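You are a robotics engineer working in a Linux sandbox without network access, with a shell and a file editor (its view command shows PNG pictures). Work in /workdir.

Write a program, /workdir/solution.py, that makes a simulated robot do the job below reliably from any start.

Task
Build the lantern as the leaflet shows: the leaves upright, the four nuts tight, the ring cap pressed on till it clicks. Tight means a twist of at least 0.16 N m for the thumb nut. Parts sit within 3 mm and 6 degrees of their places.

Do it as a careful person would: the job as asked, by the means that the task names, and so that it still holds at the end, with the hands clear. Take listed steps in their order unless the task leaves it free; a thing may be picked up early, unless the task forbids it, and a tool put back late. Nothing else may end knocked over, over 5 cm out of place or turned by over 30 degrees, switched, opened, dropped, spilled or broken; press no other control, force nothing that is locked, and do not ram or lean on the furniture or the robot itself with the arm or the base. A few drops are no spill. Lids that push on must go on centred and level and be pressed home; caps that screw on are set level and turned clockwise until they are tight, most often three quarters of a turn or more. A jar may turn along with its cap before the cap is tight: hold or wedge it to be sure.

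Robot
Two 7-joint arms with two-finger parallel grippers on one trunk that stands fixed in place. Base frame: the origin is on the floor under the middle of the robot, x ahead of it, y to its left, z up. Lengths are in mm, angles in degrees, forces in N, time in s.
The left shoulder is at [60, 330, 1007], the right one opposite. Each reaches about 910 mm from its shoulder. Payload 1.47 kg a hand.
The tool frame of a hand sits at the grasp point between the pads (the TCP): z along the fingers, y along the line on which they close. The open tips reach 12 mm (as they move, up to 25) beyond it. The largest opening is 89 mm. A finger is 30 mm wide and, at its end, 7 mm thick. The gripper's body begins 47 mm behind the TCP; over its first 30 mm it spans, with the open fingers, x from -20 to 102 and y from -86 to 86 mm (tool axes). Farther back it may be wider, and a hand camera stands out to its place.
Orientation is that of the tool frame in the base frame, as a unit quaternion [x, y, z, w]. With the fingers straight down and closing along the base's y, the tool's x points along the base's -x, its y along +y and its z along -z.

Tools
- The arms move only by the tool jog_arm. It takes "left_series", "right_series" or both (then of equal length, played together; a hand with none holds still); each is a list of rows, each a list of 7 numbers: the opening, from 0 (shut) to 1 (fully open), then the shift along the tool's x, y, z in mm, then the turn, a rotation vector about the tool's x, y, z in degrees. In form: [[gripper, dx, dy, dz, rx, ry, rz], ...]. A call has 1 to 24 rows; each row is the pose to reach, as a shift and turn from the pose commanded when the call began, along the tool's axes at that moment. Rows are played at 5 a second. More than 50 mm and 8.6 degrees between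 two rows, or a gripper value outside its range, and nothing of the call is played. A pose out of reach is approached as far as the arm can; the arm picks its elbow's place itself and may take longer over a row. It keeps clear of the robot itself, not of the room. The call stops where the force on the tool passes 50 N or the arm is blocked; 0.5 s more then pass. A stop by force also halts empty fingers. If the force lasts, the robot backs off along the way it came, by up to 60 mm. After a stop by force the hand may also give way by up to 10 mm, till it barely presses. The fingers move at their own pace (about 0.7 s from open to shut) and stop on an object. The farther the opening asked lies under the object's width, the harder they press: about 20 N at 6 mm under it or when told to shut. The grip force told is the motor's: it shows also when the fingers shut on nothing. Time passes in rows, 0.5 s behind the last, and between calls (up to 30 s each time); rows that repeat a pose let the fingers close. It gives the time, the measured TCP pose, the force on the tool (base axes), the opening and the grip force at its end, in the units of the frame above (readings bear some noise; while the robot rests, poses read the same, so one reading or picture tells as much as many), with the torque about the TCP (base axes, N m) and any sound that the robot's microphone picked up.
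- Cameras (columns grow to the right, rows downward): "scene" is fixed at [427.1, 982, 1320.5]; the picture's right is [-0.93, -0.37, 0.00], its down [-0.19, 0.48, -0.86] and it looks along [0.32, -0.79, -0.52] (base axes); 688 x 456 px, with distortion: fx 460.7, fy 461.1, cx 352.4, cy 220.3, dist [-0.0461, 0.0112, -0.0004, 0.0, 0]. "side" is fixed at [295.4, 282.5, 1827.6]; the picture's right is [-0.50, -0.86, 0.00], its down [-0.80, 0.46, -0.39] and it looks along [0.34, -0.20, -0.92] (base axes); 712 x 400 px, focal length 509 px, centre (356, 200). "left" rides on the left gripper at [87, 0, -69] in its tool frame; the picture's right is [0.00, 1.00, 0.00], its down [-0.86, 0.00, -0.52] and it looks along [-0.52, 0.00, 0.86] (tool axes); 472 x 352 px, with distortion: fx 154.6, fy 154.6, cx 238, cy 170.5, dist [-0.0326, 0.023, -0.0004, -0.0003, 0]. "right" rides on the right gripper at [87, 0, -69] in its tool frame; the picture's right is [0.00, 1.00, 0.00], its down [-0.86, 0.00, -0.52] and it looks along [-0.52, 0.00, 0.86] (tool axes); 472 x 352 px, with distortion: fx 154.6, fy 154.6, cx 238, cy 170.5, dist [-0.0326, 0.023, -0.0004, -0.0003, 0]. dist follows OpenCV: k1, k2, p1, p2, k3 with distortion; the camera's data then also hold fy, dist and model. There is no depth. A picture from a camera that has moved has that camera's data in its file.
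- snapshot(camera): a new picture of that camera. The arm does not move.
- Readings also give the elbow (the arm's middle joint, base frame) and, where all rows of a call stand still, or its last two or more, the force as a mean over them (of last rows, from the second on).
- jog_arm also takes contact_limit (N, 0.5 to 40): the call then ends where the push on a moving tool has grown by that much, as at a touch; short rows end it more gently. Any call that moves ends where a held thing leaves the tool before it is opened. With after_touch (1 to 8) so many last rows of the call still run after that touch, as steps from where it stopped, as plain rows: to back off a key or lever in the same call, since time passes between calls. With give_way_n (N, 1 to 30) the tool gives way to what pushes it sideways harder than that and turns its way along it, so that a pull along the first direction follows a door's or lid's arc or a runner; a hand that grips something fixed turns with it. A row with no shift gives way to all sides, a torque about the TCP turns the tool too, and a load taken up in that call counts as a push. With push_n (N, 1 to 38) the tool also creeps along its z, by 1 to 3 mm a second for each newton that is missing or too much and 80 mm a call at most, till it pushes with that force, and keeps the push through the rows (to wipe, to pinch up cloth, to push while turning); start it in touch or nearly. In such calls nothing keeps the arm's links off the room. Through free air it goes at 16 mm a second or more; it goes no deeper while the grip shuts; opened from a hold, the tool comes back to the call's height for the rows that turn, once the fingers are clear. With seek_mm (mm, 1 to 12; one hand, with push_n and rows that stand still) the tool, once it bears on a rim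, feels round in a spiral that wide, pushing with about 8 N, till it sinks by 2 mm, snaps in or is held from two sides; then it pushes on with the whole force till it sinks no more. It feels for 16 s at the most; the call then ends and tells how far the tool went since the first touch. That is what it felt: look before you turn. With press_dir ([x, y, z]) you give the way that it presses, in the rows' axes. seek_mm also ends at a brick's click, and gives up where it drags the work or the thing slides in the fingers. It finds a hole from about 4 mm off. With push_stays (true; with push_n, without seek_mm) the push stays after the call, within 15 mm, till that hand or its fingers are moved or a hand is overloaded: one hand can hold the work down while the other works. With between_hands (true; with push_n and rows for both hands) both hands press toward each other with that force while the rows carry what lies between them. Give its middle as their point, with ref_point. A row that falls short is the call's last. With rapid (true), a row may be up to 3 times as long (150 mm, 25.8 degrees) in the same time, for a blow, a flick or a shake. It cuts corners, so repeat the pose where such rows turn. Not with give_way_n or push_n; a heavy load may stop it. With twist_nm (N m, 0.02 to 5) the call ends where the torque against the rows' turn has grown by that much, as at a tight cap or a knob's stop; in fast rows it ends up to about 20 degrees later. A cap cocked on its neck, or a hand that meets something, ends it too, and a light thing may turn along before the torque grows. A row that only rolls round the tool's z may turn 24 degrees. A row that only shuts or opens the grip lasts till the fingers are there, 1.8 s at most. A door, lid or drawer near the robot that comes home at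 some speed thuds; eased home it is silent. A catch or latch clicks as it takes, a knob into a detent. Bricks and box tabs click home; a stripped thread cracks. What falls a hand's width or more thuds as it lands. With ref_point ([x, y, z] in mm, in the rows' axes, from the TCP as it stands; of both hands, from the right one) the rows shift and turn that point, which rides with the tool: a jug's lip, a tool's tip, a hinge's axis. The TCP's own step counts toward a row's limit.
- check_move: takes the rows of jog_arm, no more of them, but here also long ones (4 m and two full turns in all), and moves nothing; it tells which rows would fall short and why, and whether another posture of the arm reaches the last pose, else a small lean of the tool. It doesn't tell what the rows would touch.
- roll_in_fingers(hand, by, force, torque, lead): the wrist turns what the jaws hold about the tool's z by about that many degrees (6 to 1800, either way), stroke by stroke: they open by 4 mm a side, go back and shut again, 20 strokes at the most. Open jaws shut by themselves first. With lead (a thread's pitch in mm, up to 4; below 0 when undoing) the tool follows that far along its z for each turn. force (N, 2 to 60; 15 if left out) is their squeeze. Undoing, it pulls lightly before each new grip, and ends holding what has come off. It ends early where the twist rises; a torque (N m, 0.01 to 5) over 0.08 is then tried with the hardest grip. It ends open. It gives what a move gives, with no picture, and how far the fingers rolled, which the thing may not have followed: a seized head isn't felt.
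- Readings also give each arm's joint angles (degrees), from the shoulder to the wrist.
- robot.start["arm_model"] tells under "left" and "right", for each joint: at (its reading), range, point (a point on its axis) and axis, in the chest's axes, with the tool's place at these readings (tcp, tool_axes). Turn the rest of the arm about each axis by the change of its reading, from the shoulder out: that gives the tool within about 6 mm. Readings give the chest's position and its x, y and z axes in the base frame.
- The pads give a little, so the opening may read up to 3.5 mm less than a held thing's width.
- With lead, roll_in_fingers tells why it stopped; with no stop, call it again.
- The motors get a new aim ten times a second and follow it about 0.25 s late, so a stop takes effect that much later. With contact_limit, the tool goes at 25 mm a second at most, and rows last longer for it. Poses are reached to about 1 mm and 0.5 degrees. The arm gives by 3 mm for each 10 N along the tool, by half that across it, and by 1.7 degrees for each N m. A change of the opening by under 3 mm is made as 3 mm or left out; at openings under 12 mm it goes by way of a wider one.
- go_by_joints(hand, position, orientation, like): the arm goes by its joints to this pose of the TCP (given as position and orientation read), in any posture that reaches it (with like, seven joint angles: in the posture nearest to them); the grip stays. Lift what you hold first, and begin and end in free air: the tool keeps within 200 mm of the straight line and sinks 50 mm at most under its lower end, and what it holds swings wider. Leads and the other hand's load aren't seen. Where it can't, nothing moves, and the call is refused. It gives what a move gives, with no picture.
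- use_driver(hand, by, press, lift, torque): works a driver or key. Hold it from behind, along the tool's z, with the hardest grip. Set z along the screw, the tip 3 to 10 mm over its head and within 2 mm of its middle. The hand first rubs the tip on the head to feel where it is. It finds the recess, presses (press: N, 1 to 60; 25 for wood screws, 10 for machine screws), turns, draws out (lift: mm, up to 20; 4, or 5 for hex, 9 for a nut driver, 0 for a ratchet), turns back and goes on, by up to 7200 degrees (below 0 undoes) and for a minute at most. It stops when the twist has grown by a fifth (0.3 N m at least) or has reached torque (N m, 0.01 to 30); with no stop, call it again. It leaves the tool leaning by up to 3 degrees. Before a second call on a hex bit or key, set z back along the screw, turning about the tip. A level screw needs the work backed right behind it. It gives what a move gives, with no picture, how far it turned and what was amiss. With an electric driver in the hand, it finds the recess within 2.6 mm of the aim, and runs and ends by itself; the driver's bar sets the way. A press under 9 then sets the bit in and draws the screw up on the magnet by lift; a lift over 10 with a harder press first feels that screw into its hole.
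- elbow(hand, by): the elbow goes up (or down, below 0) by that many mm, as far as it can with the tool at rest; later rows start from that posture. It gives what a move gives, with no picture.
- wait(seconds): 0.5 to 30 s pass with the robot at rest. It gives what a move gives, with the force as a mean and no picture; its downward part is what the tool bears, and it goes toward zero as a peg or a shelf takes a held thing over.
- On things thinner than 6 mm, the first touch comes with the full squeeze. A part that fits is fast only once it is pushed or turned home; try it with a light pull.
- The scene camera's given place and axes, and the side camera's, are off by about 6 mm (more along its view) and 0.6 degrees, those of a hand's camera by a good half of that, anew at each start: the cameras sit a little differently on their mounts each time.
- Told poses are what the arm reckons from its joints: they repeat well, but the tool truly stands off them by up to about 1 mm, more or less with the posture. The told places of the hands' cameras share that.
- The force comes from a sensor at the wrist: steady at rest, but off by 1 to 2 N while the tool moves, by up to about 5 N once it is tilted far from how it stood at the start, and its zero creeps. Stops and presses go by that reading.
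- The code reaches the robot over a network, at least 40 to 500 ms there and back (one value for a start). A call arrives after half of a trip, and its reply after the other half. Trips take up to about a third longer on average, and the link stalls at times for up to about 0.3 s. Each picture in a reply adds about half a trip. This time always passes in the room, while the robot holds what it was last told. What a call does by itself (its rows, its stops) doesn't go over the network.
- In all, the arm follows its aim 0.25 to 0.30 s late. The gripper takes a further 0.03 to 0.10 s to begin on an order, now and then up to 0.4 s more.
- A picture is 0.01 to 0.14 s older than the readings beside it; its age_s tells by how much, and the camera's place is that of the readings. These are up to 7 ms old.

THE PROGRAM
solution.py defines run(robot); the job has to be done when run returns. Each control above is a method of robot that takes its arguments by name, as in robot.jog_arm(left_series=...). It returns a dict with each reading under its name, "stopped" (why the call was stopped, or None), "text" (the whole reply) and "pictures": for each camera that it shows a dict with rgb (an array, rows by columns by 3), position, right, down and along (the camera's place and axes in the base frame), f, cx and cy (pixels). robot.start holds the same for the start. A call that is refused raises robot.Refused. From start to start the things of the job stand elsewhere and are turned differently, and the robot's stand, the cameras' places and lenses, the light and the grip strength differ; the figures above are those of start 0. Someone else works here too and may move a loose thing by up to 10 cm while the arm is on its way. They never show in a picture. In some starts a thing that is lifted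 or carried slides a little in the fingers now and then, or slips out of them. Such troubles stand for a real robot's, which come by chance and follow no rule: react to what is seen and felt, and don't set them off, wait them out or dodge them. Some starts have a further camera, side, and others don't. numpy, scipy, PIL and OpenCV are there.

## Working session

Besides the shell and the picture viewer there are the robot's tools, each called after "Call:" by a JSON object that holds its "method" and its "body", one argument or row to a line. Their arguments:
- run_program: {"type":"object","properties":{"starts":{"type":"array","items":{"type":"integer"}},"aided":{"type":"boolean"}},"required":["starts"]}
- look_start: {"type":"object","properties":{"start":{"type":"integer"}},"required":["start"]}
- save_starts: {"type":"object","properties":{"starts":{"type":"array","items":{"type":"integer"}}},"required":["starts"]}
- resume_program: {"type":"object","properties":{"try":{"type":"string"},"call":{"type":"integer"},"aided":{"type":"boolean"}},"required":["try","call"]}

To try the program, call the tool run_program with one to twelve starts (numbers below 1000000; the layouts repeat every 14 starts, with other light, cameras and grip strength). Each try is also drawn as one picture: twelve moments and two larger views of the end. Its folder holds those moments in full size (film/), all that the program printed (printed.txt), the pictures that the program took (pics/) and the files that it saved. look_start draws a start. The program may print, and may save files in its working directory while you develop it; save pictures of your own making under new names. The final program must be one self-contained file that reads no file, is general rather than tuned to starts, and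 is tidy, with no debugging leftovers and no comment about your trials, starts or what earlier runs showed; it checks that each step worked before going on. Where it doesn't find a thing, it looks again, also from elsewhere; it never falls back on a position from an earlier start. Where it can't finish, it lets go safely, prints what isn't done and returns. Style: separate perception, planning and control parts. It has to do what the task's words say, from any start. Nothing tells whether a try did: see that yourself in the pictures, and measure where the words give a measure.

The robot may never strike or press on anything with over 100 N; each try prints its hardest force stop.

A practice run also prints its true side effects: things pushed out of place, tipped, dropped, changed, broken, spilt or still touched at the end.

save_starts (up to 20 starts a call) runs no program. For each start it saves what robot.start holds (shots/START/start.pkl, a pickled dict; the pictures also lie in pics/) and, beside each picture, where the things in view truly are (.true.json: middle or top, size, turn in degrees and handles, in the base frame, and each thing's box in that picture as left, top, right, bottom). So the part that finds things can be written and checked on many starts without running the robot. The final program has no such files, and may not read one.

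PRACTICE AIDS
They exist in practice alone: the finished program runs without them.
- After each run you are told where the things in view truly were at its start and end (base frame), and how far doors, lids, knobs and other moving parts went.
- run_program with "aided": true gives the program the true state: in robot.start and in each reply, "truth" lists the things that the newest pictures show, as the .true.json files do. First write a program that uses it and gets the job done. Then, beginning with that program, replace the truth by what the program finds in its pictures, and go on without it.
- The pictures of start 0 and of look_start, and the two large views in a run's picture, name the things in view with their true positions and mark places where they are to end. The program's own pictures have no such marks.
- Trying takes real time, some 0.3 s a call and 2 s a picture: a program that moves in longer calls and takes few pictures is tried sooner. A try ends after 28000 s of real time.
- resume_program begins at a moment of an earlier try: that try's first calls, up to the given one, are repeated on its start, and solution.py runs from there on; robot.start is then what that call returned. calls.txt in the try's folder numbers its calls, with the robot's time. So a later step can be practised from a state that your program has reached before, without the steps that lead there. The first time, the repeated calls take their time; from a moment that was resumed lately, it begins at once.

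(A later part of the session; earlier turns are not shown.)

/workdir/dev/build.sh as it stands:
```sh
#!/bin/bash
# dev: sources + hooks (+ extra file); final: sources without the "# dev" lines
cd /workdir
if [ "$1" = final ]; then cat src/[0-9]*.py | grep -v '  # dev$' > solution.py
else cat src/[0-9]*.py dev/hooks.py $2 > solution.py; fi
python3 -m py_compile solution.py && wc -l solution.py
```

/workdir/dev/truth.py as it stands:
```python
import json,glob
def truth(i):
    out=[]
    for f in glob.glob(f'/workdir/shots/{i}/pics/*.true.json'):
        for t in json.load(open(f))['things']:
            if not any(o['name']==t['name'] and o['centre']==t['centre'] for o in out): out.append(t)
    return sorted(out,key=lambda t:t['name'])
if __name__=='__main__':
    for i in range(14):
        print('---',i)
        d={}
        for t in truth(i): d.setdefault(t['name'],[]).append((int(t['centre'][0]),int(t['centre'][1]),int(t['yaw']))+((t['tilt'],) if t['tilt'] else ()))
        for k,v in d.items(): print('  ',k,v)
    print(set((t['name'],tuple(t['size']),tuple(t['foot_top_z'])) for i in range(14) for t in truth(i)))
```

```bash
cd /workdir && cat src/70_job.py dev/dry.py dev/load.py; ls dev
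```

```text
# ======================================================================================
# The job
# ======================================================================================

ATTEMPTS = 4
WORTH_A_TOW = 20.0


class Job:
    """The leaflet's steps, each tried anew after a fresh look if it fails."""

    def __init__(self, robot):
        self.robot, self.scene = robot, Scene()
        self.rig = Rig(robot, self.scene)
        self.handling = Handling(self.rig)
        self.survey, self.studied = [], set()

    def build(self):
        for hand in self.rig.hands:
            hand.swing_to(hand.arm.park)
        self.persist(self.bring_base_in)
        for kind in SEATS:
            while self.scene.open_seats[kind]:
                self.persist(self.fit_one, kind)
        self.clear_hands()

    def persist(self, step, *arguments):
        for attempts_left in reversed(range(ATTEMPTS)):
            try:
                checkpoint(self, step.__name__, arguments)  # dev
                if not self.survey:
                    self.take_stock()
                return step(*arguments)
            except (Trouble, self.robot.Refused) as trouble:
                log('TROUBLE', repr(trouble))  # dev
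                self.survey = []
                if not attempts_left:
                    raise

    def take_stock(self):
        """Find the lantern and all parts that are still needed, looking from elsewhere while one is lacking."""
        self.clear_hands()
        scene, views = self.scene, []
        for _ in range(3):
            views += self.rig.survey()
            scene.update(views)
            if scene.lantern and not any(scene.lacking(kind) for kind in SEATS):
                break
        if not scene.lantern:
            raise Trouble("the base isn't to be found")
        self.survey, self.studied = views, set()
        log('STOCK', 'base', p6(scene.lantern.pose), {k: scene.lacking(k) for k in SEATS if scene.lacking(k)}, 't', self.rig.hands[1].reply['t'])  # dev
        stock_log(self, views)  # dev

    def study(self, kind):
        """Take a closer look at the posts or the panes: where just they stand, and where the grooves are."""
        parts, scenery = self.scene.supply(kind), self.scene.things()
        middle = np.array([*np.mean([part.xy for part in parts], 0), TABLE + 70])
        views = self.survey + self.rig.look_round(middle, 3, self.rig.hands)
        fit(views, {part: FREEDOM[kind] for part in parts}, scenery, (2, 1.5), {view: ARM_SLACK for view in views})
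        leads = [orient_post(views, post, scenery) for post in parts if kind == "post"]
        log('  leads', np.array(leads))  # dev
        self.studied.add(kind)

    def bring_base_in(self):
        """Draw the base to where the hands reach all of its seats, unless it stands there already."""
        scene, arms = self.scene, self.rig.arms
        for tows_made in range(4):
            racked = {kind: [part.pose[:3, 3] for part in scene.supply(kind) or [scene.lantern]] for kind in RACKED}
            suppliers = {kind: min(arms, key=lambda arm: arm.range_to(racked[kind]).max()) for kind in RACKED}
            small = [part for part in scene.loose if part.kind in SMALL]
            now = site_cost(scene.lantern.pose, arms, suppliers, scene.table)
            tows = plan_tows(scene.lantern, arms, suppliers, self.rig.planning_space(scene.lantern, *small), small)
            log('SITE', now, 'best', tows and tows[0][0], len(tows))  # dev
            if now < np.inf and (tows_made or not tows or now < tows[0][0] + WORTH_A_TOW):
                return
            grips = ((tow, plan_rod_grip(arms, self.rig.planning_space(), scene.lantern, tow)) for _, tow in tows[:40])
            tow, grip = next((pair for pair in grips if pair[1]), (None, None))
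            if not tow:
                break
            for part in tow.in_the_way(small):
                plan = plan_aside(Planner(arms, self.rig.planning_space(part), part), tow.room)
                if not plan:
                    raise Trouble(f"there is no room to put the {part.kind} aside")
                self.handling.carry(plan)
            self.handling.tow(*grip, tow)
            self.take_stock()
        raise Trouble("the base can't be brought within reach")

    def fit_one(self, kind):
        """Mount one more part of a kind, by way of a spot on the table if one grip won't do."""
        scene, fitting = self.scene, FITTINGS[kind]
        if not scene.supply(kind):
            raise Trouble(f"no {kind} is to be found")
        if kind in RACKED and kind not in self.studied:
            self.study(kind)
        for relays_made in range(3):
            planners = [Planner(self.rig.arms, self.rig.planning_space(part), part) for part in scene.supply(kind)]
            goals = [scene.lantern.pose @ seat for seat in scene.open_seats[kind]]
            i, j, plan = pair_up(planners, goals, fitting)
            relay = None if plan and relays_made else plan_relay(planners[i], goals[j], fitting, plan)
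            if relay:
                self.handling.carry(relay)
            elif plan:
                seat, hand = inverse(scene.lantern.pose) @ plan.goal, self.handling.pick(plan)
                self.handling.mount(hand, seat)
                return self.rig.park(hand)
        raise Trouble(f"there is no way to bring the {kind} to its place")

    def clear_hands(self):
        """Put back what is still held, and park both hands."""
        for hand in self.rig.hands:
            hand.rest()
            if hand.load and hand.width < GRIPS[hand.load.kind].width / 2:
                self.scene.loose.remove(hand.load)
                hand.load = None
        for hand in self.rig.hands:
            if hand.load:
                self.handling.put_back(hand)
        for hand in self.rig.hands:
            self.rig.park(hand)

    def left_to_do(self):
        return ", ".join(f"{len(seats)} x {kind}" for kind, seats in self.scene.open_seats.items() if seats)


def run(robot):
    job = Job(robot)
    try:
        job.build()
        print("The lantern is built.")
    except (Trouble, robot.Refused) as trouble:
        print(f"Stopped: {trouble}. Not mounted: {job.left_to_do()}.")
        try:
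            job.clear_hands()
        except (Trouble, robot.Refused) as trouble:
            print(f"The hands aren't clear: {trouble}.")
"""Planning only: perfect perception, moves happen at once."""
exec(open('/workdir/dev/load.py').read())
import os
class FakeRobot:
    class Refused(Exception): pass
    def __init__(s,n): s.start=pickle.load(open(f'/workdir/shots/{n%14}/start.pkl','rb'))
    def wait(s,seconds): return s.start
def checkpoint(*a): pass
def stock(s):
    src=s if os.path.exists(f'/tmp/stock{s}.pkl') else 1
    parts,racks,tb=pickle.load(open(f'/tmp/stock{src}.pkl','rb')); table=TableTop.__new__(TableTop); table.__dict__=tb
    if src==s: parts=[Part(*p) for p in parts]
    else:
        parts=true_parts(s); table.leaflet=table.leaflet*0+(980-table.origin[0]-table.cell*np.arange(len(table.leaflet)))[:,None]
        sp=Space(parts,table,{}); parts.append(Part('nut',free_spots([Arm(FakeRobot(s).start,k) for k in ('left','right')],sp,Part('nut',np.eye(4)),(700,200))[0]))
    return parts,table
def dry(s,parts,table,verbose=True):
    job=Job(FakeRobot(s)); sc=job.scene; rig=job.rig; hd=job.handling; out=[]
    sc.table=table; sc.lantern=[p for p in parts if p.kind=='base'][0]; sc.loose=[p for p in parts if p.kind!='base']; sc.racks=[rack_under(p) for p in parts if p.kind in RACKED]
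    def play(h,poses,**o):
        for T in poses: assert h.arm.spare(T)>-4,('reach',h.arm.spare(T),p6(T))
        h.aim=h.at=poses[-1]; h.width=GRIPS[h.load.kind].width if h.load else h.opening; return dict(stopped=None)
    Hand.play=play; Hand.rest=lambda h:None; Hand.holds=lambda h,w:True
    def swing(h,g): h.aim=h.at=g
    Hand.swing_to=swing; Hand.unwind=lambda h:None; Hand.roll=lambda h,a,t:(a,True); Rig.look=lambda r,h:None
    G=globals(); G.update(keep=lambda *a:None,show=lambda *a:None,confirm=lambda *a:True,lower=lambda h,g,e,p:h.play([g]) or 1,click_on=lambda *a:True,tighten=lambda *a:6)
    Scene.gauge=lambda *a:(1,1); Scene.seen_on_seat=lambda *a:1
    def ts(): job.clear_hands(); job.survey=[1]
    def study(kind):
        n=len(rig.look_round(np.array([*np.mean([p.xy for p in sc.supply(kind) or [sc.lantern]],0),810]),3,rig.hands)); job.studied.add(kind)
        if n<3: out.append('only %d views of %s'%(n,kind))
    job.take_stock=ts; job.study=study
    def lg(*a):
        if a[0]=='PICK': out.append('%s%s%s%s'%(a[1][:3],a[3][0].upper(),a[6][5:] if a[6][5:]!='0' else '','' if a[8][2]>741 else '>')+'/'+a[4][5:])
        elif a[0]=='TOW': out.append('TOW%s(%d,%d,%d)'%(a[4][0].upper(),*a[3][0][:2],wrap(a[3][0][5],90)))
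        elif a[0]=='SITE': out.append('[%.0f/%.0f]'%(a[1],a[3] or -1))
        elif a[0] in('TROUBLE','  NO WATCHER'): out.append('!'+str(a[-1]).strip())
    G['log']=lg; t0=time.time()
    try: job.build(); ok=True
    except Trouble as e: ok=False
    if verbose or not ok: print(s,'OK' if ok else 'FAIL','%.0fs'%(time.time()-t0),' '.join(out),flush=True)
    return ok
if __name__=='__main__':
    for s in map(int,sys.argv[1:]): dry(s,*stock(s))
import sys,pickle,glob,time
sys.path.insert(0,'/workdir/dev')
for f in sorted(glob.glob('/workdir/src/[0-9]*.py')): exec(compile(open(f).read(),f,'exec'))
OFFLINE=True
exec(open('/workdir/dev/hooks.py').read())
from truth import truth
np.set_printoptions(precision=2,suppress=True,linewidth=200)
MOUNT=pose((87,0,-69),np.array([[0,1,0],[-0.8554,0,-0.518],[-0.518,0,0.8554]]).T)
NM={'lantern base':'base','lantern roof':'roof','corner post':'post','thumb nut':'nut','candle dish':'dish','lantern candle':'candle','ring cap':'cap','leaf pane':'pane'}
def true_parts(s): return [Part(NM[t['name']],upright(*t['centre'][:2],t['foot_top_z'][0],t['yaw'])) for t in truth(s%14)]
def survey_views(s,run='004'):
    cams={n:Camera(n) for n in ('left','right','scene')}; vs=[]
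    for side,pic in pickle.load(open(f'/workdir/runs/{run}_start{s}/survey.pkl','rb')):
        vs.append(View(cams[side],pic,{side:told_pose(pic)@inverse(MOUNT)} if side!='scene' else {},{side:88.8}))
    for c in cams.values(): learn_table_tint(c,[v for v in vs if v.camera is c])
    return vs
def overlay(v,parts,scenery=(),k=2,reach=2.5):
    im=cv2.resize(np.clip(v.image,0,255).astype(np.uint8)[:,:,::-1],None,fx=k,fy=k,interpolation=cv2.INTER_CUBIC).copy()
    ob=v.obstacles(dict.fromkeys([*parts,*scenery]))
    for p in parts:
        e=Edges(v,p,ob,reach)
        for u,m,w in zip(e.pixels,e.miss,e.weight):
            cv2.circle(im,tuple((((u+.5)*k-.5)*16).astype(int).tolist()),12,(0,255,0) if abs(m)<.9 and w>.2 else (0,0,255),-1,cv2.LINE_AA,4)
    return im
def tile(ims,cols,out='/workdir/view/a.png'):
    h=max(i.shape[0] for i in ims); w=max(i.shape[1] for i in ims)
    ims=[cv2.copyMakeBorder(i,0,h-i.shape[0],0,w-i.shape[1],0) for i in ims]
    while len(ims)%cols: ims.append(ims[0]*0)
    cv2.imwrite(out,np.vstack([np.hstack(ims[k:k+cols]) for k in range(0,len(ims),cols)]))
g8=lambda m: cv2.cvtColor(np.clip(m*255,0,255).astype(np.uint8),cv2.COLOR_GRAY2BGR)
def load_views(path):
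    d=undump(path); d['views']=[View(*v) for v in d['views']]; return d
build.sh
crops.py
ctl1.py
dry.py
e1.py
e2.py
e3.py
e4.py
e5.py
e6.py
e_servo.py
ed.py
exp_common.py
geo.py
geo2.py
gv.py
hooks.py
kin0.py
lg.sh
lib0.py
load.py
measure.py
mont.py
old
sheet.py
sum.py
test_find.py
test_gauge.py
test_site.py
truth.py
util0.py
vis1.py
x.py
```

```bash
cd /workdir && dev/build.sh dev && nproc && (for s in 0 3 8 10 12 13; do python3 dev/dry.py $s 2>&1 | cut -c1-60 & done; wait)
```

```text
2065 solution.py
2
3 OK 62s [inf/94] disL>/2 nutR>/3 nutL>/3 canL>/2 TOWL(576,4
0 OK 62s [inf/93] canL>/0 nutL>/1 nutR>/2 nutL>/3 TOWL(603,1
8 OK 64s [inf/151] disL>/3 nutL12>/10 nutR>/5 nutL>/2 TOWL(6
10 OK 65s [inf/97] disL>/2 nutL>/2 nutL>/1 TOWL(604,109,-31)
12 OK 66s [inf/88] nutL>/3 nutL>/1 TOWL(576,52,-39) [49/49] 
13 OK 66s [inf/94] disL>/1 nutL>/1 nutL>/11 nutL>/2 nutL>/6 
```

Call:
{"method": "run_program", "body": {
  "starts": [10,12,13,14,17,21,23,25,29,30,32,36],
  "aided": true
}}

```text
start 10: the program ran to its end; ended at 2193 s after 666 calls; force stops 0; side effects: none; picture: runs/016_start10/film.png
truly, at the start (base frame, mm): lantern base middle [718.0, 135.0, 822.0], turned -179.0 degrees; candle dish middle [540.0, 126.0, 750.0], turned -157.0 degrees; lantern candle middle [689.0, 530.0, 778.0], turned 168.0 degrees; corner post middle [718.0, -298.0, 808.0], turned 79.0 degrees; leaf pane middle [680.0, 411.0, 805.0], turned 0.0 degrees; corner post middle [706.0, -362.0, 808.0], turned 79.0 degrees; leaf pane middle [680.0, 363.0, 805.0], turned 0.0 degrees; corner post middle [791.0, -311.0, 808.0], turned 79.0 degrees; leaf pane middle [680.0, 315.0, 805.0], turned 0.0 degrees; corner post middle [779.0, -376.0, 808.0], turned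 79.0 degrees; leaf pane middle [680.0, 267.0, 805.0], turned 0.0 degrees; lantern roof middle [641.0, -100.0, 774.0], turned -91.0 degrees; ring cap middle [578.0, 498.0, 767.0], turned 14.0 degrees; thumb nut middle [524.0, 1.0, 748.0], turned -164.0 degrees; thumb nut middle [578.0, 34.0, 748.0], turned 1.0 degrees; thumb nut middle [771.0, -146.0, 748.0], turned 107.0 degrees
truly, at the end (base frame, mm): lantern base middle [598.0, 121.0, 822.0], turned 158.0 degrees; candle dish middle [598.0, 121.0, 767.0], turned -154.0 degrees; lantern candle middle [597.0, 122.0, 799.0], turned 131.0 degrees; corner post middle [523.0, 89.0, 819.0], turned -22.0 degrees; leaf pane middle [576.0, 68.0, 821.0], turned -23.0 degrees; corner post middle [567.0, 197.0, 819.0], turned -112.0 degrees; leaf pane middle [652.0, 99.0, 821.0], turned 68.0 degrees; corner post middle [630.0, 45.0, 819.0], turned 68.0 degrees; leaf pane middle [620.0, 174.0, 821.0], turned -23.0 degrees; corner post middle [674.0, 152.0, 819.0], turned 158.0 degrees; leaf pane middle [545.0, 144.0, 821.0], turned 68.0 degrees; lantern roof middle [598.0, 121.0, 916.0], turned -112.0 degrees; ring cap middle [598.0, 121.0, 969.0], turned -21.0 degrees; thumb nut middle [567.0, 196.0, 899.0], turned -94.0 degrees; thumb nut middle [630.0, 45.0, 899.0], turned -172.0 degrees; thumb nut middle [674.0, 152.0, 899.0], turned 57.0 degrees
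The lantern is built.

start 12: the program ran to its end; ended at 2235 s after 735 calls; force stops 0; side effects: none; picture: runs/016_start12/film.png
truly, at the start (base frame, mm): lantern base middle [692.0, 63.0, 822.0], turned -98.0 degrees; candle dish middle [851.0, 144.0, 750.0], turned -71.0 degrees; lantern candle middle [577.0, 233.0, 778.0], turned 31.0 degrees; corner post middle [647.0, -315.0, 808.0], turned 65.0 degrees; leaf pane middle [689.0, 352.0, 805.0], turned -1.0 degrees; corner post middle [619.0, -375.0, 808.0], turned 65.0 degrees; leaf pane middle [689.0, 304.0, 805.0], turned -1.0 degrees; corner post middle [714.0, -346.0, 808.0], turned 65.0 degrees; leaf pane middle [688.0, 256.0, 805.0], turned -1.0 degrees; corner post middle [686.0, -406.0, 808.0], turned 65.0 degrees; leaf pane middle [687.0, 208.0, 805.0], turned -1.0 degrees; lantern roof middle [630.0, -170.0, 774.0], turned -90.0 degrees; ring cap middle [768.0, 439.0, 767.0], turned -12.0 degrees; thumb nut middle [516.0, -110.0, 748.0], turned -59.0 degrees; thumb nut middle [829.0, -34.0, 748.0], turned -49.0 degrees; thumb nut middle [542.0, -3.0, 748.0], turned 116.0 degrees
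truly, at the end (base frame, mm): lantern base middle [572.0, 64.0, 822.0], turned -120.0 degrees; candle dish middle [572.0, 65.0, 767.0], turned -85.0 degrees; lantern candle middle [572.0, 66.0, 799.0], turned 166.0 degrees; corner post middle [492.0, 43.0, 819.0], turned -31.0 degrees; leaf pane middle [601.0, 114.0, 821.0], turned -30.0 degrees; corner post middle [551.0, 143.0, 819.0], turned -121.0 degrees; leaf pane middle [622.0, 36.0, 821.0], turned 60.0 degrees; corner post middle [592.0, -15.0, 819.0], turned 60.0 degrees; leaf pane middle [522.0, 93.0, 821.0], turned 60.0 degrees; corner post middle [651.0, 85.0, 819.0], turned 150.0 degrees; leaf pane middle [543.0, 14.0, 821.0], turned -30.0 degrees; lantern roof middle [572.0, 63.0, 916.0], turned -31.0 degrees; ring cap middle [572.0, 63.0, 969.0], turned -29.0 degrees; thumb nut middle [551.0, 144.0, 899.0], turned -53.0 degrees; thumb nut middle [592.0, -15.0, 899.0], turned -52.0 degrees; thumb nut middle [492.0, 44.0, 899.0], turned 104.0 degrees
The lantern is built.

start 13: the program ran to its end; ended at 2581 s after 779 calls; force stops 0; side effects: none; picture: runs/016_start13/film.png
truly, at the start (base frame, mm): lantern base middle [830.0, 13.0, 822.0], turned 129.0 degrees; candle dish middle [594.0, 23.0, 750.0], turned -85.0 degrees; lantern candle middle [633.0, 332.0, 778.0], turned 174.0 degrees; corner post middle [586.0, -398.0, 808.0], turned 102.0 degrees; leaf pane middle [776.0, 370.0, 805.0], turned -13.0 degrees; corner post middle [600.0, -463.0, 808.0], turned 102.0 degrees; leaf pane middle [765.0, 323.0, 805.0], turned -13.0 degrees; corner post middle [659.0, -383.0, 808.0], turned 102.0 degrees; leaf pane middle [754.0, 276.0, 805.0], turned -13.0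 degrees; corner post middle [672.0, -448.0, 808.0], turned 102.0 degrees; leaf pane middle [744.0, 230.0, 805.0], turned -13.0 degrees; lantern roof middle [697.0, -211.0, 774.0], turned -102.0 degrees; ring cap middle [672.0, 467.0, 767.0], turned 153.0 degrees; thumb nut middle [634.0, 178.0, 748.0], turned 145.0 degrees; thumb nut middle [685.0, 32.0, 748.0], turned 167.0 degrees; thumb nut middle [585.0, 103.0, 748.0], turned -75.0 degrees
truly, at the end (base frame, mm): lantern base middle [611.0, 80.0, 822.0], turned 120.0 degrees; candle dish middle [611.0, 80.0, 767.0], turned -115.0 degrees; lantern candle middle [610.0, 80.0, 799.0], turned -5.0 degrees; corner post middle [590.0, 1.0, 819.0], turned 31.0 degrees; leaf pane middle [561.0, 50.0, 822.0], turned -60.0 degrees; corner post middle [632.0, 159.0, 819.0], turned -151.0 degrees; leaf pane middle [640.0, 30.0, 821.0], turned 30.0 degrees; corner post middle [532.0, 101.0, 819.0], turned -61.0 degrees; leaf pane middle [582.0, 130.0, 821.0], turned 30.0 degrees; corner post middle [690.0, 59.0, 819.0], turned 121.0 degrees; leaf pane middle [661.0, 109.0, 821.0], turned -60.0 degrees; lantern roof middle [612.0, 80.0, 916.0], turned -60.0 degrees; ring cap middle [612.0, 80.0, 969.0], turned 118.0 degrees; thumb nut middle [532.0, 101.0, 899.0], turned 105.0 degrees; thumb nut middle [632.0, 159.0, 899.0], turned 107.0 degrees; thumb nut middle [691.0, 59.0, 899.0], turned 164.0 degrees
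The lantern is built.

start 14: the program ran to its end; ended at 2472 s after 838 calls; force stops 0; side effects: none; picture: runs/016_start14/film.png
truly, at the start (base frame, mm): lantern base middle [777.0, 70.0, 822.0], turned 174.0 degrees; candle dish middle [630.0, 553.0, 750.0], turned 82.0 degrees; lantern candle middle [540.0, 83.0, 778.0], turned -55.0 degrees; corner post middle [597.0, -260.0, 808.0], turned 68.0 degrees; leaf pane middle [697.0, 452.0, 805.0], turned -3.0 degrees; corner post middle [572.0, -321.0, 808.0], turned 68.0 degrees; leaf pane middle [694.0, 404.0, 805.0], turned -3.0 degrees; corner post middle [665.0, -288.0, 808.0], turned 68.0 degrees; leaf pane middle [691.0, 356.0, 805.0], turned -3.0 degrees; corner post middle [641.0, -349.0, 808.0], turned 68.0 degrees; leaf pane middle [688.0, 308.0, 805.0], turned -3.0 degrees; lantern roof middle [638.0, -131.0, 774.0], turned -93.0 degrees; ring cap middle [732.0, 220.0, 767.0], turned 34.0 degrees; thumb nut middle [860.0, 219.0, 748.0], turned -4.0 degrees; thumb nut middle [581.0, 206.0, 748.0], turned 79.0 degrees; thumb nut middle [605.0, 32.0, 748.0], turned 179.0 degrees
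truly, at the end (base frame, mm): lantern base middle [588.0, 126.0, 822.0], turned 130.0 degrees; candle dish middle [588.0, 125.0, 767.0], turned 18.0 degrees; lantern candle middle [587.0, 125.0, 799.0], turned -74.0 degrees; corner post middle [595.0, 207.0, 819.0], turned -140.0 degrees; leaf pane middle [550.0, 169.0, 821.0], turned 40.0 degrees; corner post middle [506.0, 132.0, 819.0], turned -50.0 degrees; leaf pane middle [544.0, 87.0, 821.0], turned -49.0 degrees; corner post middle [670.0, 119.0, 819.0], turned 131.0 degrees; leaf pane middle [632.0, 163.0, 821.0], turned -50.0 degrees; corner post middle [581.0, 44.0, 819.0], turned 39.0 degrees; leaf pane middle [626.0, 81.0, 821.0], turned 40.0 degrees; lantern roof middle [588.0, 125.0, 916.0], turned -50.0 degrees; ring cap middle [588.0, 125.0, 969.0], turned -50.0 degrees; thumb nut middle [670.0, 119.0, 899.0], turned -28.0 degrees; thumb nut middle [506.0, 132.0, 899.0], turned 51.0 degrees; thumb nut middle [595.0, 207.0, 899.0], turned 139.0 degrees
The lantern is built.

start 17: the program ran to its end; ended at 2359 s after 702 calls; force stops 0; side effects: none; picture: runs/016_start17/film.png
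truly, at the start (base frame, mm): lantern base middle [752.0, 56.0, 822.0], turned 45.0 degrees; candle dish middle [567.0, 81.0, 750.0], turned -83.0 degrees; lantern candle middle [599.0, 147.0, 778.0], turned 1.0 degrees; corner post middle [614.0, -376.0, 808.0], turned 86.0 degrees; leaf pane middle [683.0, 369.0, 805.0], turned -1.0 degrees; corner post middle [609.0, -442.0, 808.0], turned 86.0 degrees; leaf pane middle [682.0, 321.0, 805.0], turned -1.0 degrees; corner post middle [688.0, -381.0, 808.0], turned 86.0 degrees; leaf pane middle [682.0, 273.0, 805.0], turned -1.0 degrees; corner post middle [683.0, -447.0, 808.0], turned 86.0 degrees; leaf pane middle [681.0, 225.0, 805.0], turned -1.0 degrees; lantern roof middle [620.0, -233.0, 774.0], turned -83.0 degrees; ring cap middle [557.0, 340.0, 767.0], turned 76.0 degrees; thumb nut middle [577.0, -45.0, 748.0], turned 65.0 degrees; thumb nut middle [536.0, -112.0, 748.0], turned -54.0 degrees; thumb nut middle [645.0, -90.0, 748.0], turned -104.0 degrees
truly, at the end (base frame, mm): lantern base middle [571.0, 47.0, 822.0], turned 46.0 degrees; candle dish middle [572.0, 47.0, 767.0], turned 24.0 degrees; lantern candle middle [571.0, 47.0, 799.0], turned -42.0 degrees; corner post middle [573.0, -35.0, 819.0], turned 46.0 degrees; leaf pane middle [611.0, 90.0, 821.0], turned -44.0 degrees; corner post middle [569.0, 130.0, 819.0], turned -133.0 degrees; leaf pane middle [613.0, 7.0, 821.0], turned 46.0 degrees; corner post middle [489.0, 46.0, 819.0], turned -44.0 degrees; leaf pane middle [529.0, 87.0, 821.0], turned 46.0 degrees; corner post middle [653.0, 49.0, 819.0], turned 137.0 degrees; leaf pane middle [532.0, 5.0, 821.0], turned -44.0 degrees; lantern roof middle [571.0, 47.0, 916.0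], turned -44.0 degrees; ring cap middle [571.0, 47.0, 969.0], turned 47.0 degrees; thumb nut middle [573.0, -35.0, 899.0], turned 42.0 degrees; thumb nut middle [569.0, 129.0, 899.0], turned -6.0 degrees; thumb nut middle [489.0, 45.0, 899.0], turned -55.0 degrees
The lantern is built.

start 21: the program ran to its end; ended at 2310 s after 698 calls; force stops 0; side effects: none; picture: runs/016_start21/film.png
truly, at the start (base frame, mm): lantern base middle [596.0, -64.0, 822.0], turned 166.0 degrees; candle dish middle [735.0, 649.0, 750.0], turned 121.0 degrees; lantern candle middle [767.0, 238.0, 778.0], turned 160.0 degrees; corner post middle [655.0, -219.0, 808.0], turned 58.0 degrees; leaf pane middle [680.0, 511.0, 805.0], turned 0.0 degrees; corner post middle [620.0, -275.0, 808.0], turned 58.0 degrees; leaf pane middle [680.0, 463.0, 805.0], turned 0.0 degrees; corner post middle [718.0, -258.0, 808.0], turned 58.0 degrees; leaf pane middle [680.0, 415.0, 805.0], turned 0.0 degrees; corner post middle [683.0, -315.0, 808.0], turned 58.0 degrees; leaf pane middle [680.0, 367.0, 805.0], turned 0.0 degrees; lantern roof middle [843.0, -37.0, 774.0], turned -55.0 degrees; ring cap middle [537.0, 398.0, 767.0], turned 50.0 degrees; thumb nut middle [592.0, 90.0, 748.0], turned 27.0 degrees; thumb nut middle [705.0, 240.0, 748.0], turned 62.0 degrees; thumb nut middle [549.0, 320.0, 748.0], turned 6.0 degrees
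truly, at the end (base frame, mm): lantern base middle [549.0, -56.0, 822.0], turned 178.0 degrees; candle dish middle [550.0, -55.0, 767.0], turned 89.0 degrees; lantern candle middle [549.0, -54.0, 799.0], turned 159.0 degrees; corner post middle [494.0, 5.0, 819.0], turned -92.0 degrees; leaf pane middle [492.0, -52.0, 821.0], turned -93.0 degrees; corner post middle [610.0, 0.0, 819.0], turned 178.0 degrees; leaf pane middle [552.0, 3.0, 821.0], turned -2.0 degrees; corner post middle [489.0, -111.0, 819.0], turned -2.0 degrees; leaf pane middle [608.0, -58.0, 821.0], turned -92.0 degrees; corner post middle [605.0, -116.0, 819.0], turned 86.0 degrees; leaf pane middle [547.0, -113.0, 821.0], turned -2.0 degrees; lantern roof middle [549.0, -56.0, 916.0], turned -2.0 degrees; ring cap middle [549.0, -56.0, 969.0], turned -1.0 degrees; thumb nut middle [605.0, -116.0, 899.0], turned -81.0 degrees; thumb nut middle [610.0, 0.0, 899.0], turned 31.0 degrees; thumb nut middle [489.0, -111.0, 899.0], turned -34.0 degrees
The lantern is built.

start 23: the program ran to its end; ended at 2107 s after 740 calls; force stops 0; side effects: none; picture: runs/016_start23/film.png
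truly, at the start (base frame, mm): lantern base middle [680.0, 128.0, 822.0], turned 170.0 degrees; candle dish middle [570.0, 307.0, 750.0], turned -91.0 degrees; lantern candle middle [672.0, 622.0, 778.0], turned 160.0 degrees; corner post middle [699.0, -246.0, 808.0], turned 114.0 degrees; leaf pane middle [672.0, 544.0, 805.0], turned 0.0 degrees; corner post middle [726.0, -306.0, 808.0], turned 114.0 degrees; leaf pane middle [671.0, 496.0, 805.0], turned 0.0 degrees; corner post middle [766.0, -216.0, 808.0], turned 114.0 degrees; leaf pane middle [671.0, 448.0, 805.0], turned 0.0 degrees; corner post middle [793.0, -276.0, 808.0], turned 114.0 degrees; leaf pane middle [671.0, 400.0, 805.0], turned 0.0 degrees; lantern roof middle [740.0, -66.0, 774.0], turned -85.0 degrees; ring cap middle [559.0, 444.0, 767.0], turned 16.0 degrees; thumb nut middle [655.0, 326.0, 748.0], turned -30.0 degrees; thumb nut middle [548.0, 188.0, 748.0], turned 27.0 degrees; thumb nut middle [761.0, 249.0, 748.0], turned -79.0 degrees
truly, at the end (base frame, mm): lantern base middle [594.0, 138.0, 822.0], turned -166.0 degrees; candle dish middle [594.0, 137.0, 767.0], turned -77.0 degrees; lantern candle middle [594.0, 136.0, 799.0], turned 130.0 degrees; corner post middle [551.0, 67.0, 819.0], turned 14.0 degrees; leaf pane middle [579.0, 193.0, 821.0], turned 14.0 degrees; corner post middle [523.0, 179.0, 819.0], turned -76.0 degrees; leaf pane middle [650.0, 152.0, 821.0], turned -76.0 degrees; corner post middle [635.0, 208.0, 819.0], turned -165.0 degrees; leaf pane middle [607.0, 82.0, 821.0], turned 14.0 degrees; corner post middle [664.0, 96.0, 819.0], turned 105.0 degrees; leaf pane middle [538.0, 123.0, 821.0], turned -76.0 degrees; lantern roof middle [594.0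, 137.0, 916.0], turned -76.0 degrees; ring cap middle [594.0, 137.0, 969.0], turned 16.0 degrees; thumb nut middle [523.0, 179.0, 899.0], turned -147.0 degrees; thumb nut middle [552.0, 67.0, 899.0], turned 34.0 degrees; thumb nut middle [664.0, 96.0, 899.0], turned -118.0 degrees
The lantern is built.

start 25: the program ran to its end; ended at 1922 s after 988 calls; force stops 0; side effects: none; picture: runs/016_start25/film.png
truly, at the start (base frame, mm): lantern base middle [799.0, 147.0, 822.0], turned 0.0 degrees; candle dish middle [543.0, 138.0, 750.0], turned 79.0 degrees; lantern candle middle [599.0, 386.0, 778.0], turned -65.0 degrees; corner post middle [530.0, -159.0, 808.0], turned 98.0 degrees; leaf pane middle [752.0, 471.0, 805.0], turned -11.0 degrees; corner post middle [540.0, -225.0, 808.0], turned 98.0 degrees; leaf pane middle [743.0, 423.0, 805.0], turned -11.0 degrees; corner post middle [604.0, -149.0, 808.0], turned 98.0 degrees; leaf pane middle [734.0, 376.0, 805.0], turned -11.0 degrees; corner post middle [613.0, -214.0, 808.0], turned 98.0 degrees; leaf pane middle [726.0, 329.0, 805.0], turned -11.0 degrees; lantern roof middle [897.0, -91.0, 774.0], turned 170.0 degrees; ring cap middle [629.0, 603.0, 767.0], turned 88.0 degrees; thumb nut middle [679.0, 243.0, 748.0], turned 92.0 degrees; thumb nut middle [546.0, 65.0, 748.0], turned 166.0 degrees; thumb nut middle [592.0, 220.0, 748.0], turned -64.0 degrees
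truly, at the end (base frame, mm): lantern base middle [574.0, 39.0, 822.0], turned -14.0 degrees; candle dish middle [574.0, 39.0, 767.0], turned 80.0 degrees; lantern candle middle [574.0, 38.0, 799.0], turned -139.0 degrees; corner post middle [530.0, -160.0, 808.0], turned 98.0 degrees; leaf pane middle [752.0, 471.0, 805.0], turned -11.0 degrees; corner post middle [503.0, -3.0, 819.0], turned -14.0 degrees; leaf pane middle [743.0, 423.0, 805.0], turned -11.0 degrees; corner post middle [616.0, -32.0, 819.0], turned 76.0 degrees; leaf pane middle [734.0, 376.0, 805.0], turned -11.0 degrees; corner post middle [532.0, 110.0, 819.0], turned -104.0 degrees; leaf pane middle [726.0, 329.0, 805.0], turned -11.0 degrees; lantern roof middle [897.0, -91.0, 774.0], turned 170.0 degrees; ring cap middle [629.0, 603.0, 767.0], turned 88.0 degrees; thumb nut middle [679.0, 243.0, 748.0], turned 92.0 degrees; thumb nut middle [523.0, 210.0, 748.0], turned -172.0 degrees; thumb nut middle [592.0, 220.0, 748.0], turned -64.0 degrees
Stopped: no post is to be found. Not mounted: 1 x post, 4 x pane, 1 x roof, 4 x nut, 1 x cap.

start 29: the program ran to its end; ended at 1712 s after 711 calls; force stops 0; side effects: none; picture: runs/016_start29/film.png
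truly, at the start (base frame, mm): lantern base middle [716.0, 207.0, 822.0], turned -170.0 degrees; candle dish middle [616.0, 603.0, 750.0], turned -146.0 degrees; lantern candle middle [510.0, 205.0, 778.0], turned -144.0 degrees; corner post middle [686.0, -229.0, 808.0], turned 103.0 degrees; leaf pane middle [736.0, 563.0, 805.0], turned 3.0 degrees; corner post middle [701.0, -293.0, 808.0], turned 103.0 degrees; leaf pane middle [738.0, 515.0, 805.0], turned 3.0 degrees; corner post middle [758.0, -212.0, 808.0], turned 103.0 degrees; leaf pane middle [740.0, 467.0, 805.0], turned 3.0 degrees; corner post middle [773.0, -277.0, 808.0], turned 103.0 degrees; leaf pane middle [742.0, 419.0, 805.0], turned 3.0 degrees; lantern roof middle [741.0, -65.0, 774.0], turned -96.0 degrees; ring cap middle [551.0, 499.0, 767.0], turned 60.0 degrees; thumb nut middle [588.0, 290.0, 748.0], turned -49.0 degrees; thumb nut middle [599.0, 139.0, 748.0], turned -95.0 degrees; thumb nut middle [553.0, 118.0, 748.0], turned 99.0 degrees
truly, at the end (base frame, mm): lantern base middle [587.0, 152.0, 822.0], turned 170.0 degrees; candle dish middle [587.0, 152.0, 767.0], turned 174.0 degrees; lantern candle middle [587.0, 152.0, 799.0], turned -140.0 degrees; corner post middle [519.0, 106.0, 819.0], turned -11.0 degrees; leaf pane middle [598.0, 209.0, 822.0], turned -11.0 degrees; corner post middle [540.0, 220.0, 819.0], turned -99.0 degrees; leaf pane middle [577.0, 95.0, 822.0], turned -10.0 degrees; corner post middle [634.0, 85.0, 819.0], turned 80.0 degrees; leaf pane middle [530.0, 162.0, 822.0], turned -100.0 degrees; corner post middle [654.0, 199.0, 819.0], turned 170.0 degrees; leaf pane middle [742.0, 421.0, 805.0], turned 3.0 degrees; lantern roof middle [741.0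, -65.0, 774.0], turned -96.0 degrees; ring cap middle [551.0, 499.0, 767.0], turned 60.0 degrees; thumb nut middle [588.0, 290.0, 748.0], turned -49.0 degrees; thumb nut middle [524.0, 15.0, 748.0], turned 25.0 degrees; thumb nut middle [568.0, -44.0, 748.0], turned -167.0 degrees
Stopped: there is no way to bring the pane to its place. Not mounted: 1 x pane, 1 x roof, 4 x nut, 1 x cap.

start 30: the program ran to its end; ended at 1347 s after 659 calls; force stops 0; side effects: none; picture: runs/016_start30/film.png
truly, at the start (base frame, mm): lantern base middle [795.0, -19.0, 822.0], turned 47.0 degrees; candle dish middle [634.0, 96.0, 750.0], turned -124.0 degrees; lantern candle middle [579.0, 283.0, 778.0], turned -100.0 degrees; corner post middle [577.0, -408.0, 808.0], turned 115.0 degrees; leaf pane middle [689.0, 365.0, 805.0], turned 12.0 degrees; corner post middle [605.0, -468.0, 808.0], turned 115.0 degrees; leaf pane middle [699.0, 318.0, 805.0], turned 12.0 degrees; corner post middle [643.0, -377.0, 808.0], turned 115.0 degrees; leaf pane middle [710.0, 271.0, 805.0], turned 12.0 degrees; corner post middle [672.0, -436.0, 808.0], turned 115.0 degrees; leaf pane middle [720.0, 224.0, 805.0], turned 12.0 degrees; lantern roof middle [590.0, -207.0, 774.0], turned -91.0 degrees; ring cap middle [569.0, 373.0, 767.0], turned 173.0 degrees; thumb nut middle [517.0, -33.0, 748.0], turned 109.0 degrees; thumb nut middle [655.0, 22.0, 748.0], turned 151.0 degrees; thumb nut middle [532.0, 75.0, 748.0], turned 102.0 degrees
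truly, at the end (base frame, mm): lantern base middle [588.0, 55.0, 822.0], turned 31.0 degrees; candle dish middle [587.0, 55.0, 767.0], turned -123.0 degrees; lantern candle middle [587.0, 55.0, 799.0], turned -24.0 degrees; corner post middle [569.0, -25.0, 819.0], turned 31.0 degrees; leaf pane middle [689.0, 365.0, 805.0], turned 12.0 degrees; corner post middle [606.0, -468.0, 808.0], turned 115.0 degrees; leaf pane middle [699.0, 318.0, 805.0], turned 12.0 degrees; corner post middle [646.0, -384.0, 820.0], turned 116.0 degrees; leaf pane middle [710.0, 271.0, 805.0], turned 12.0 degrees; corner post middle [673.0, -437.0, 808.0], turned 115.0 degrees; leaf pane middle [720.0, 224.0, 805.0], turned 12.0 degrees; lantern roof middle [590.0, -207.0, 774.0], turned -91.0 degrees; ring cap middle [569.0, 373.0, 767.0], turned 173.0 degrees; thumb nut middle [737.0, -270.0, 748.0], turned 78.0 degrees; thumb nut middle [527.0, 180.0, 748.0], turned 31.0 degrees; thumb nut middle [525.0, 225.0, 748.0], turned 27.0 degrees
Stopped: the post doesn't go back into its rack. Not mounted: 3 x post, 4 x pane, 1 x roof, 4 x nut, 1 x cap.
The hands aren't clear: the left hand didn't get where it was sent (stopped in row 4 (right hand): the held thing left the tool; the commanded pose is now the measured one).

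start 32: the program ran to its end; ended at 2333 s after 784 calls; force stops 0; side effects: none; picture: runs/016_start32/film.png
truly, at the start (base frame, mm): lantern base middle [787.0, 31.0, 822.0], turned -33.0 degrees; candle dish middle [511.0, 160.0, 750.0], turned 10.0 degrees; lantern candle middle [708.0, 453.0, 778.0], turned 122.0 degrees; corner post middle [617.0, -406.0, 808.0], turned 99.0 degrees; leaf pane middle [671.0, 346.0, 805.0], turned -11.0 degrees; corner post middle [627.0, -471.0, 808.0], turned 99.0 degrees; leaf pane middle [662.0, 299.0, 805.0], turned -11.0 degrees; corner post middle [691.0, -394.0, 808.0], turned 99.0 degrees; leaf pane middle [653.0, 252.0, 805.0], turned -11.0 degrees; corner post middle [700.0, -460.0, 808.0], turned 99.0 degrees; leaf pane middle [643.0, 205.0, 805.0], turned -11.0 degrees; lantern roof middle [596.0, -224.0, 774.0], turned -89.0 degrees; ring cap middle [564.0, 520.0, 767.0], turned 99.0 degrees; thumb nut middle [610.0, 27.0, 748.0], turned 142.0 degrees; thumb nut middle [537.0, 41.0, 748.0], turned -133.0 degrees; thumb nut middle [759.0, -133.0, 748.0], turned 56.0 degrees
truly, at the end (base frame, mm): lantern base middle [575.0, 33.0, 822.0], turned -41.0 degrees; candle dish middle [575.0, 33.0, 767.0], turned 33.0 degrees; lantern candle middle [575.0, 33.0, 799.0], turned 66.0 degrees; corner post middle [581.0, -49.0, 819.0], turned 50.0 degrees; leaf pane middle [619.0, -5.0, 821.0], turned 49.0 degrees; corner post middle [570.0, 114.0, 819.0], turned -131.0 degrees; leaf pane middle [537.0, -12.0, 821.0], turned -41.0 degrees; corner post middle [493.0, 27.0, 819.0], turned -41.0 degrees; leaf pane middle [614.0, 76.0, 821.0], turned -41.0 degrees; corner post middle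 [657.0, 38.0, 819.0], turned 139.0 degrees; leaf pane middle [531.0, 70.0, 821.0], turned 49.0 degrees; lantern roof middle [576.0, 32.0, 916.0], turned -41.0 degrees; ring cap middle [576.0, 32.0, 969.0], turned 49.0 degrees; thumb nut middle [570.0, 114.0, 899.0], turned -133.0 degrees; thumb nut middle [493.0, 27.0, 899.0], turned -128.0 degrees; thumb nut middle [657.0, 38.0, 899.0], turned 3.0 degrees
The lantern is built.

start 36: the program ran to its end; ended at 3192 s after 1334 calls; force stops 0; side effects: none; picture: runs/016_start36/film.png
truly, at the start (base frame, mm): lantern base middle [877.0, 54.0, 822.0], turned -40.0 degrees; candle dish middle [592.0, 205.0, 750.0], turned -100.0 degrees; lantern candle middle [613.0, 282.0, 778.0], turned 0.0 degrees; corner post middle [596.0, -376.0, 808.0], turned 80.0 degrees; leaf pane middle [735.0, 362.0, 805.0], turned 7.0 degrees; corner post middle [585.0, -441.0, 808.0], turned 80.0 degrees; leaf pane middle [741.0, 314.0, 805.0], turned 7.0 degrees; corner post middle [669.0, -389.0, 808.0], turned 80.0 degrees; leaf pane middle [747.0, 267.0, 805.0], turned 7.0 degrees; corner post middle [657.0, -454.0, 808.0], turned 80.0 degrees; leaf pane middle [753.0, 219.0, 805.0], turned 7.0 degrees; lantern roof middle [675.0, -211.0, 774.0], turned -179.0 degrees; ring cap middle [623.0, 441.0, 767.0], turned 90.0 degrees; thumb nut middle [685.0, -38.0, 748.0], turned 13.0 degrees; thumb nut middle [624.0, 126.0, 748.0], turned -47.0 degrees; thumb nut middle [715.0, 25.0, 748.0], turned 49.0 degrees
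truly, at the end (base frame, mm): lantern base middle [610.0, 86.0, 822.0], turned -48.0 degrees; candle dish middle [610.0, 86.0, 767.0], turned -140.0 degrees; lantern candle middle [609.0, 86.0, 799.0], turned 87.0 degrees; corner post middle [605.0, 4.0, 819.0], turned 43.0 degrees; leaf pane middle [567.0, 47.0, 821.0], turned -48.0 degrees; corner post middle [615.0, 168.0, 819.0], turned -138.0 degrees; leaf pane middle [653.0, 124.0, 822.0], turned -48.0 degrees; corner post middle [528.0, 91.0, 819.0], turned -49.0 degrees; leaf pane middle [572.0, 130.0, 821.0], turned 42.0 degrees; corner post middle [692.0, 81.0, 819.0], turned 131.0 degrees; leaf pane middle [648.0, 43.0, 821.0], turned 42.0 degrees; lantern roof middle [610.0, 85.0, 916.0], turned -138.0 degrees; ring cap middle [610.0, 85.0, 969.0], turned 41.0 degrees; thumb nut middle [605.0, 4.0, 899.0], turned -42.0 degrees; thumb nut middle [615.0, 168.0, 899.0], turned -78.0 degrees; thumb nut middle [528.0, 91.0, 899.0], turned 44.0 degrees
The lantern is built.
```

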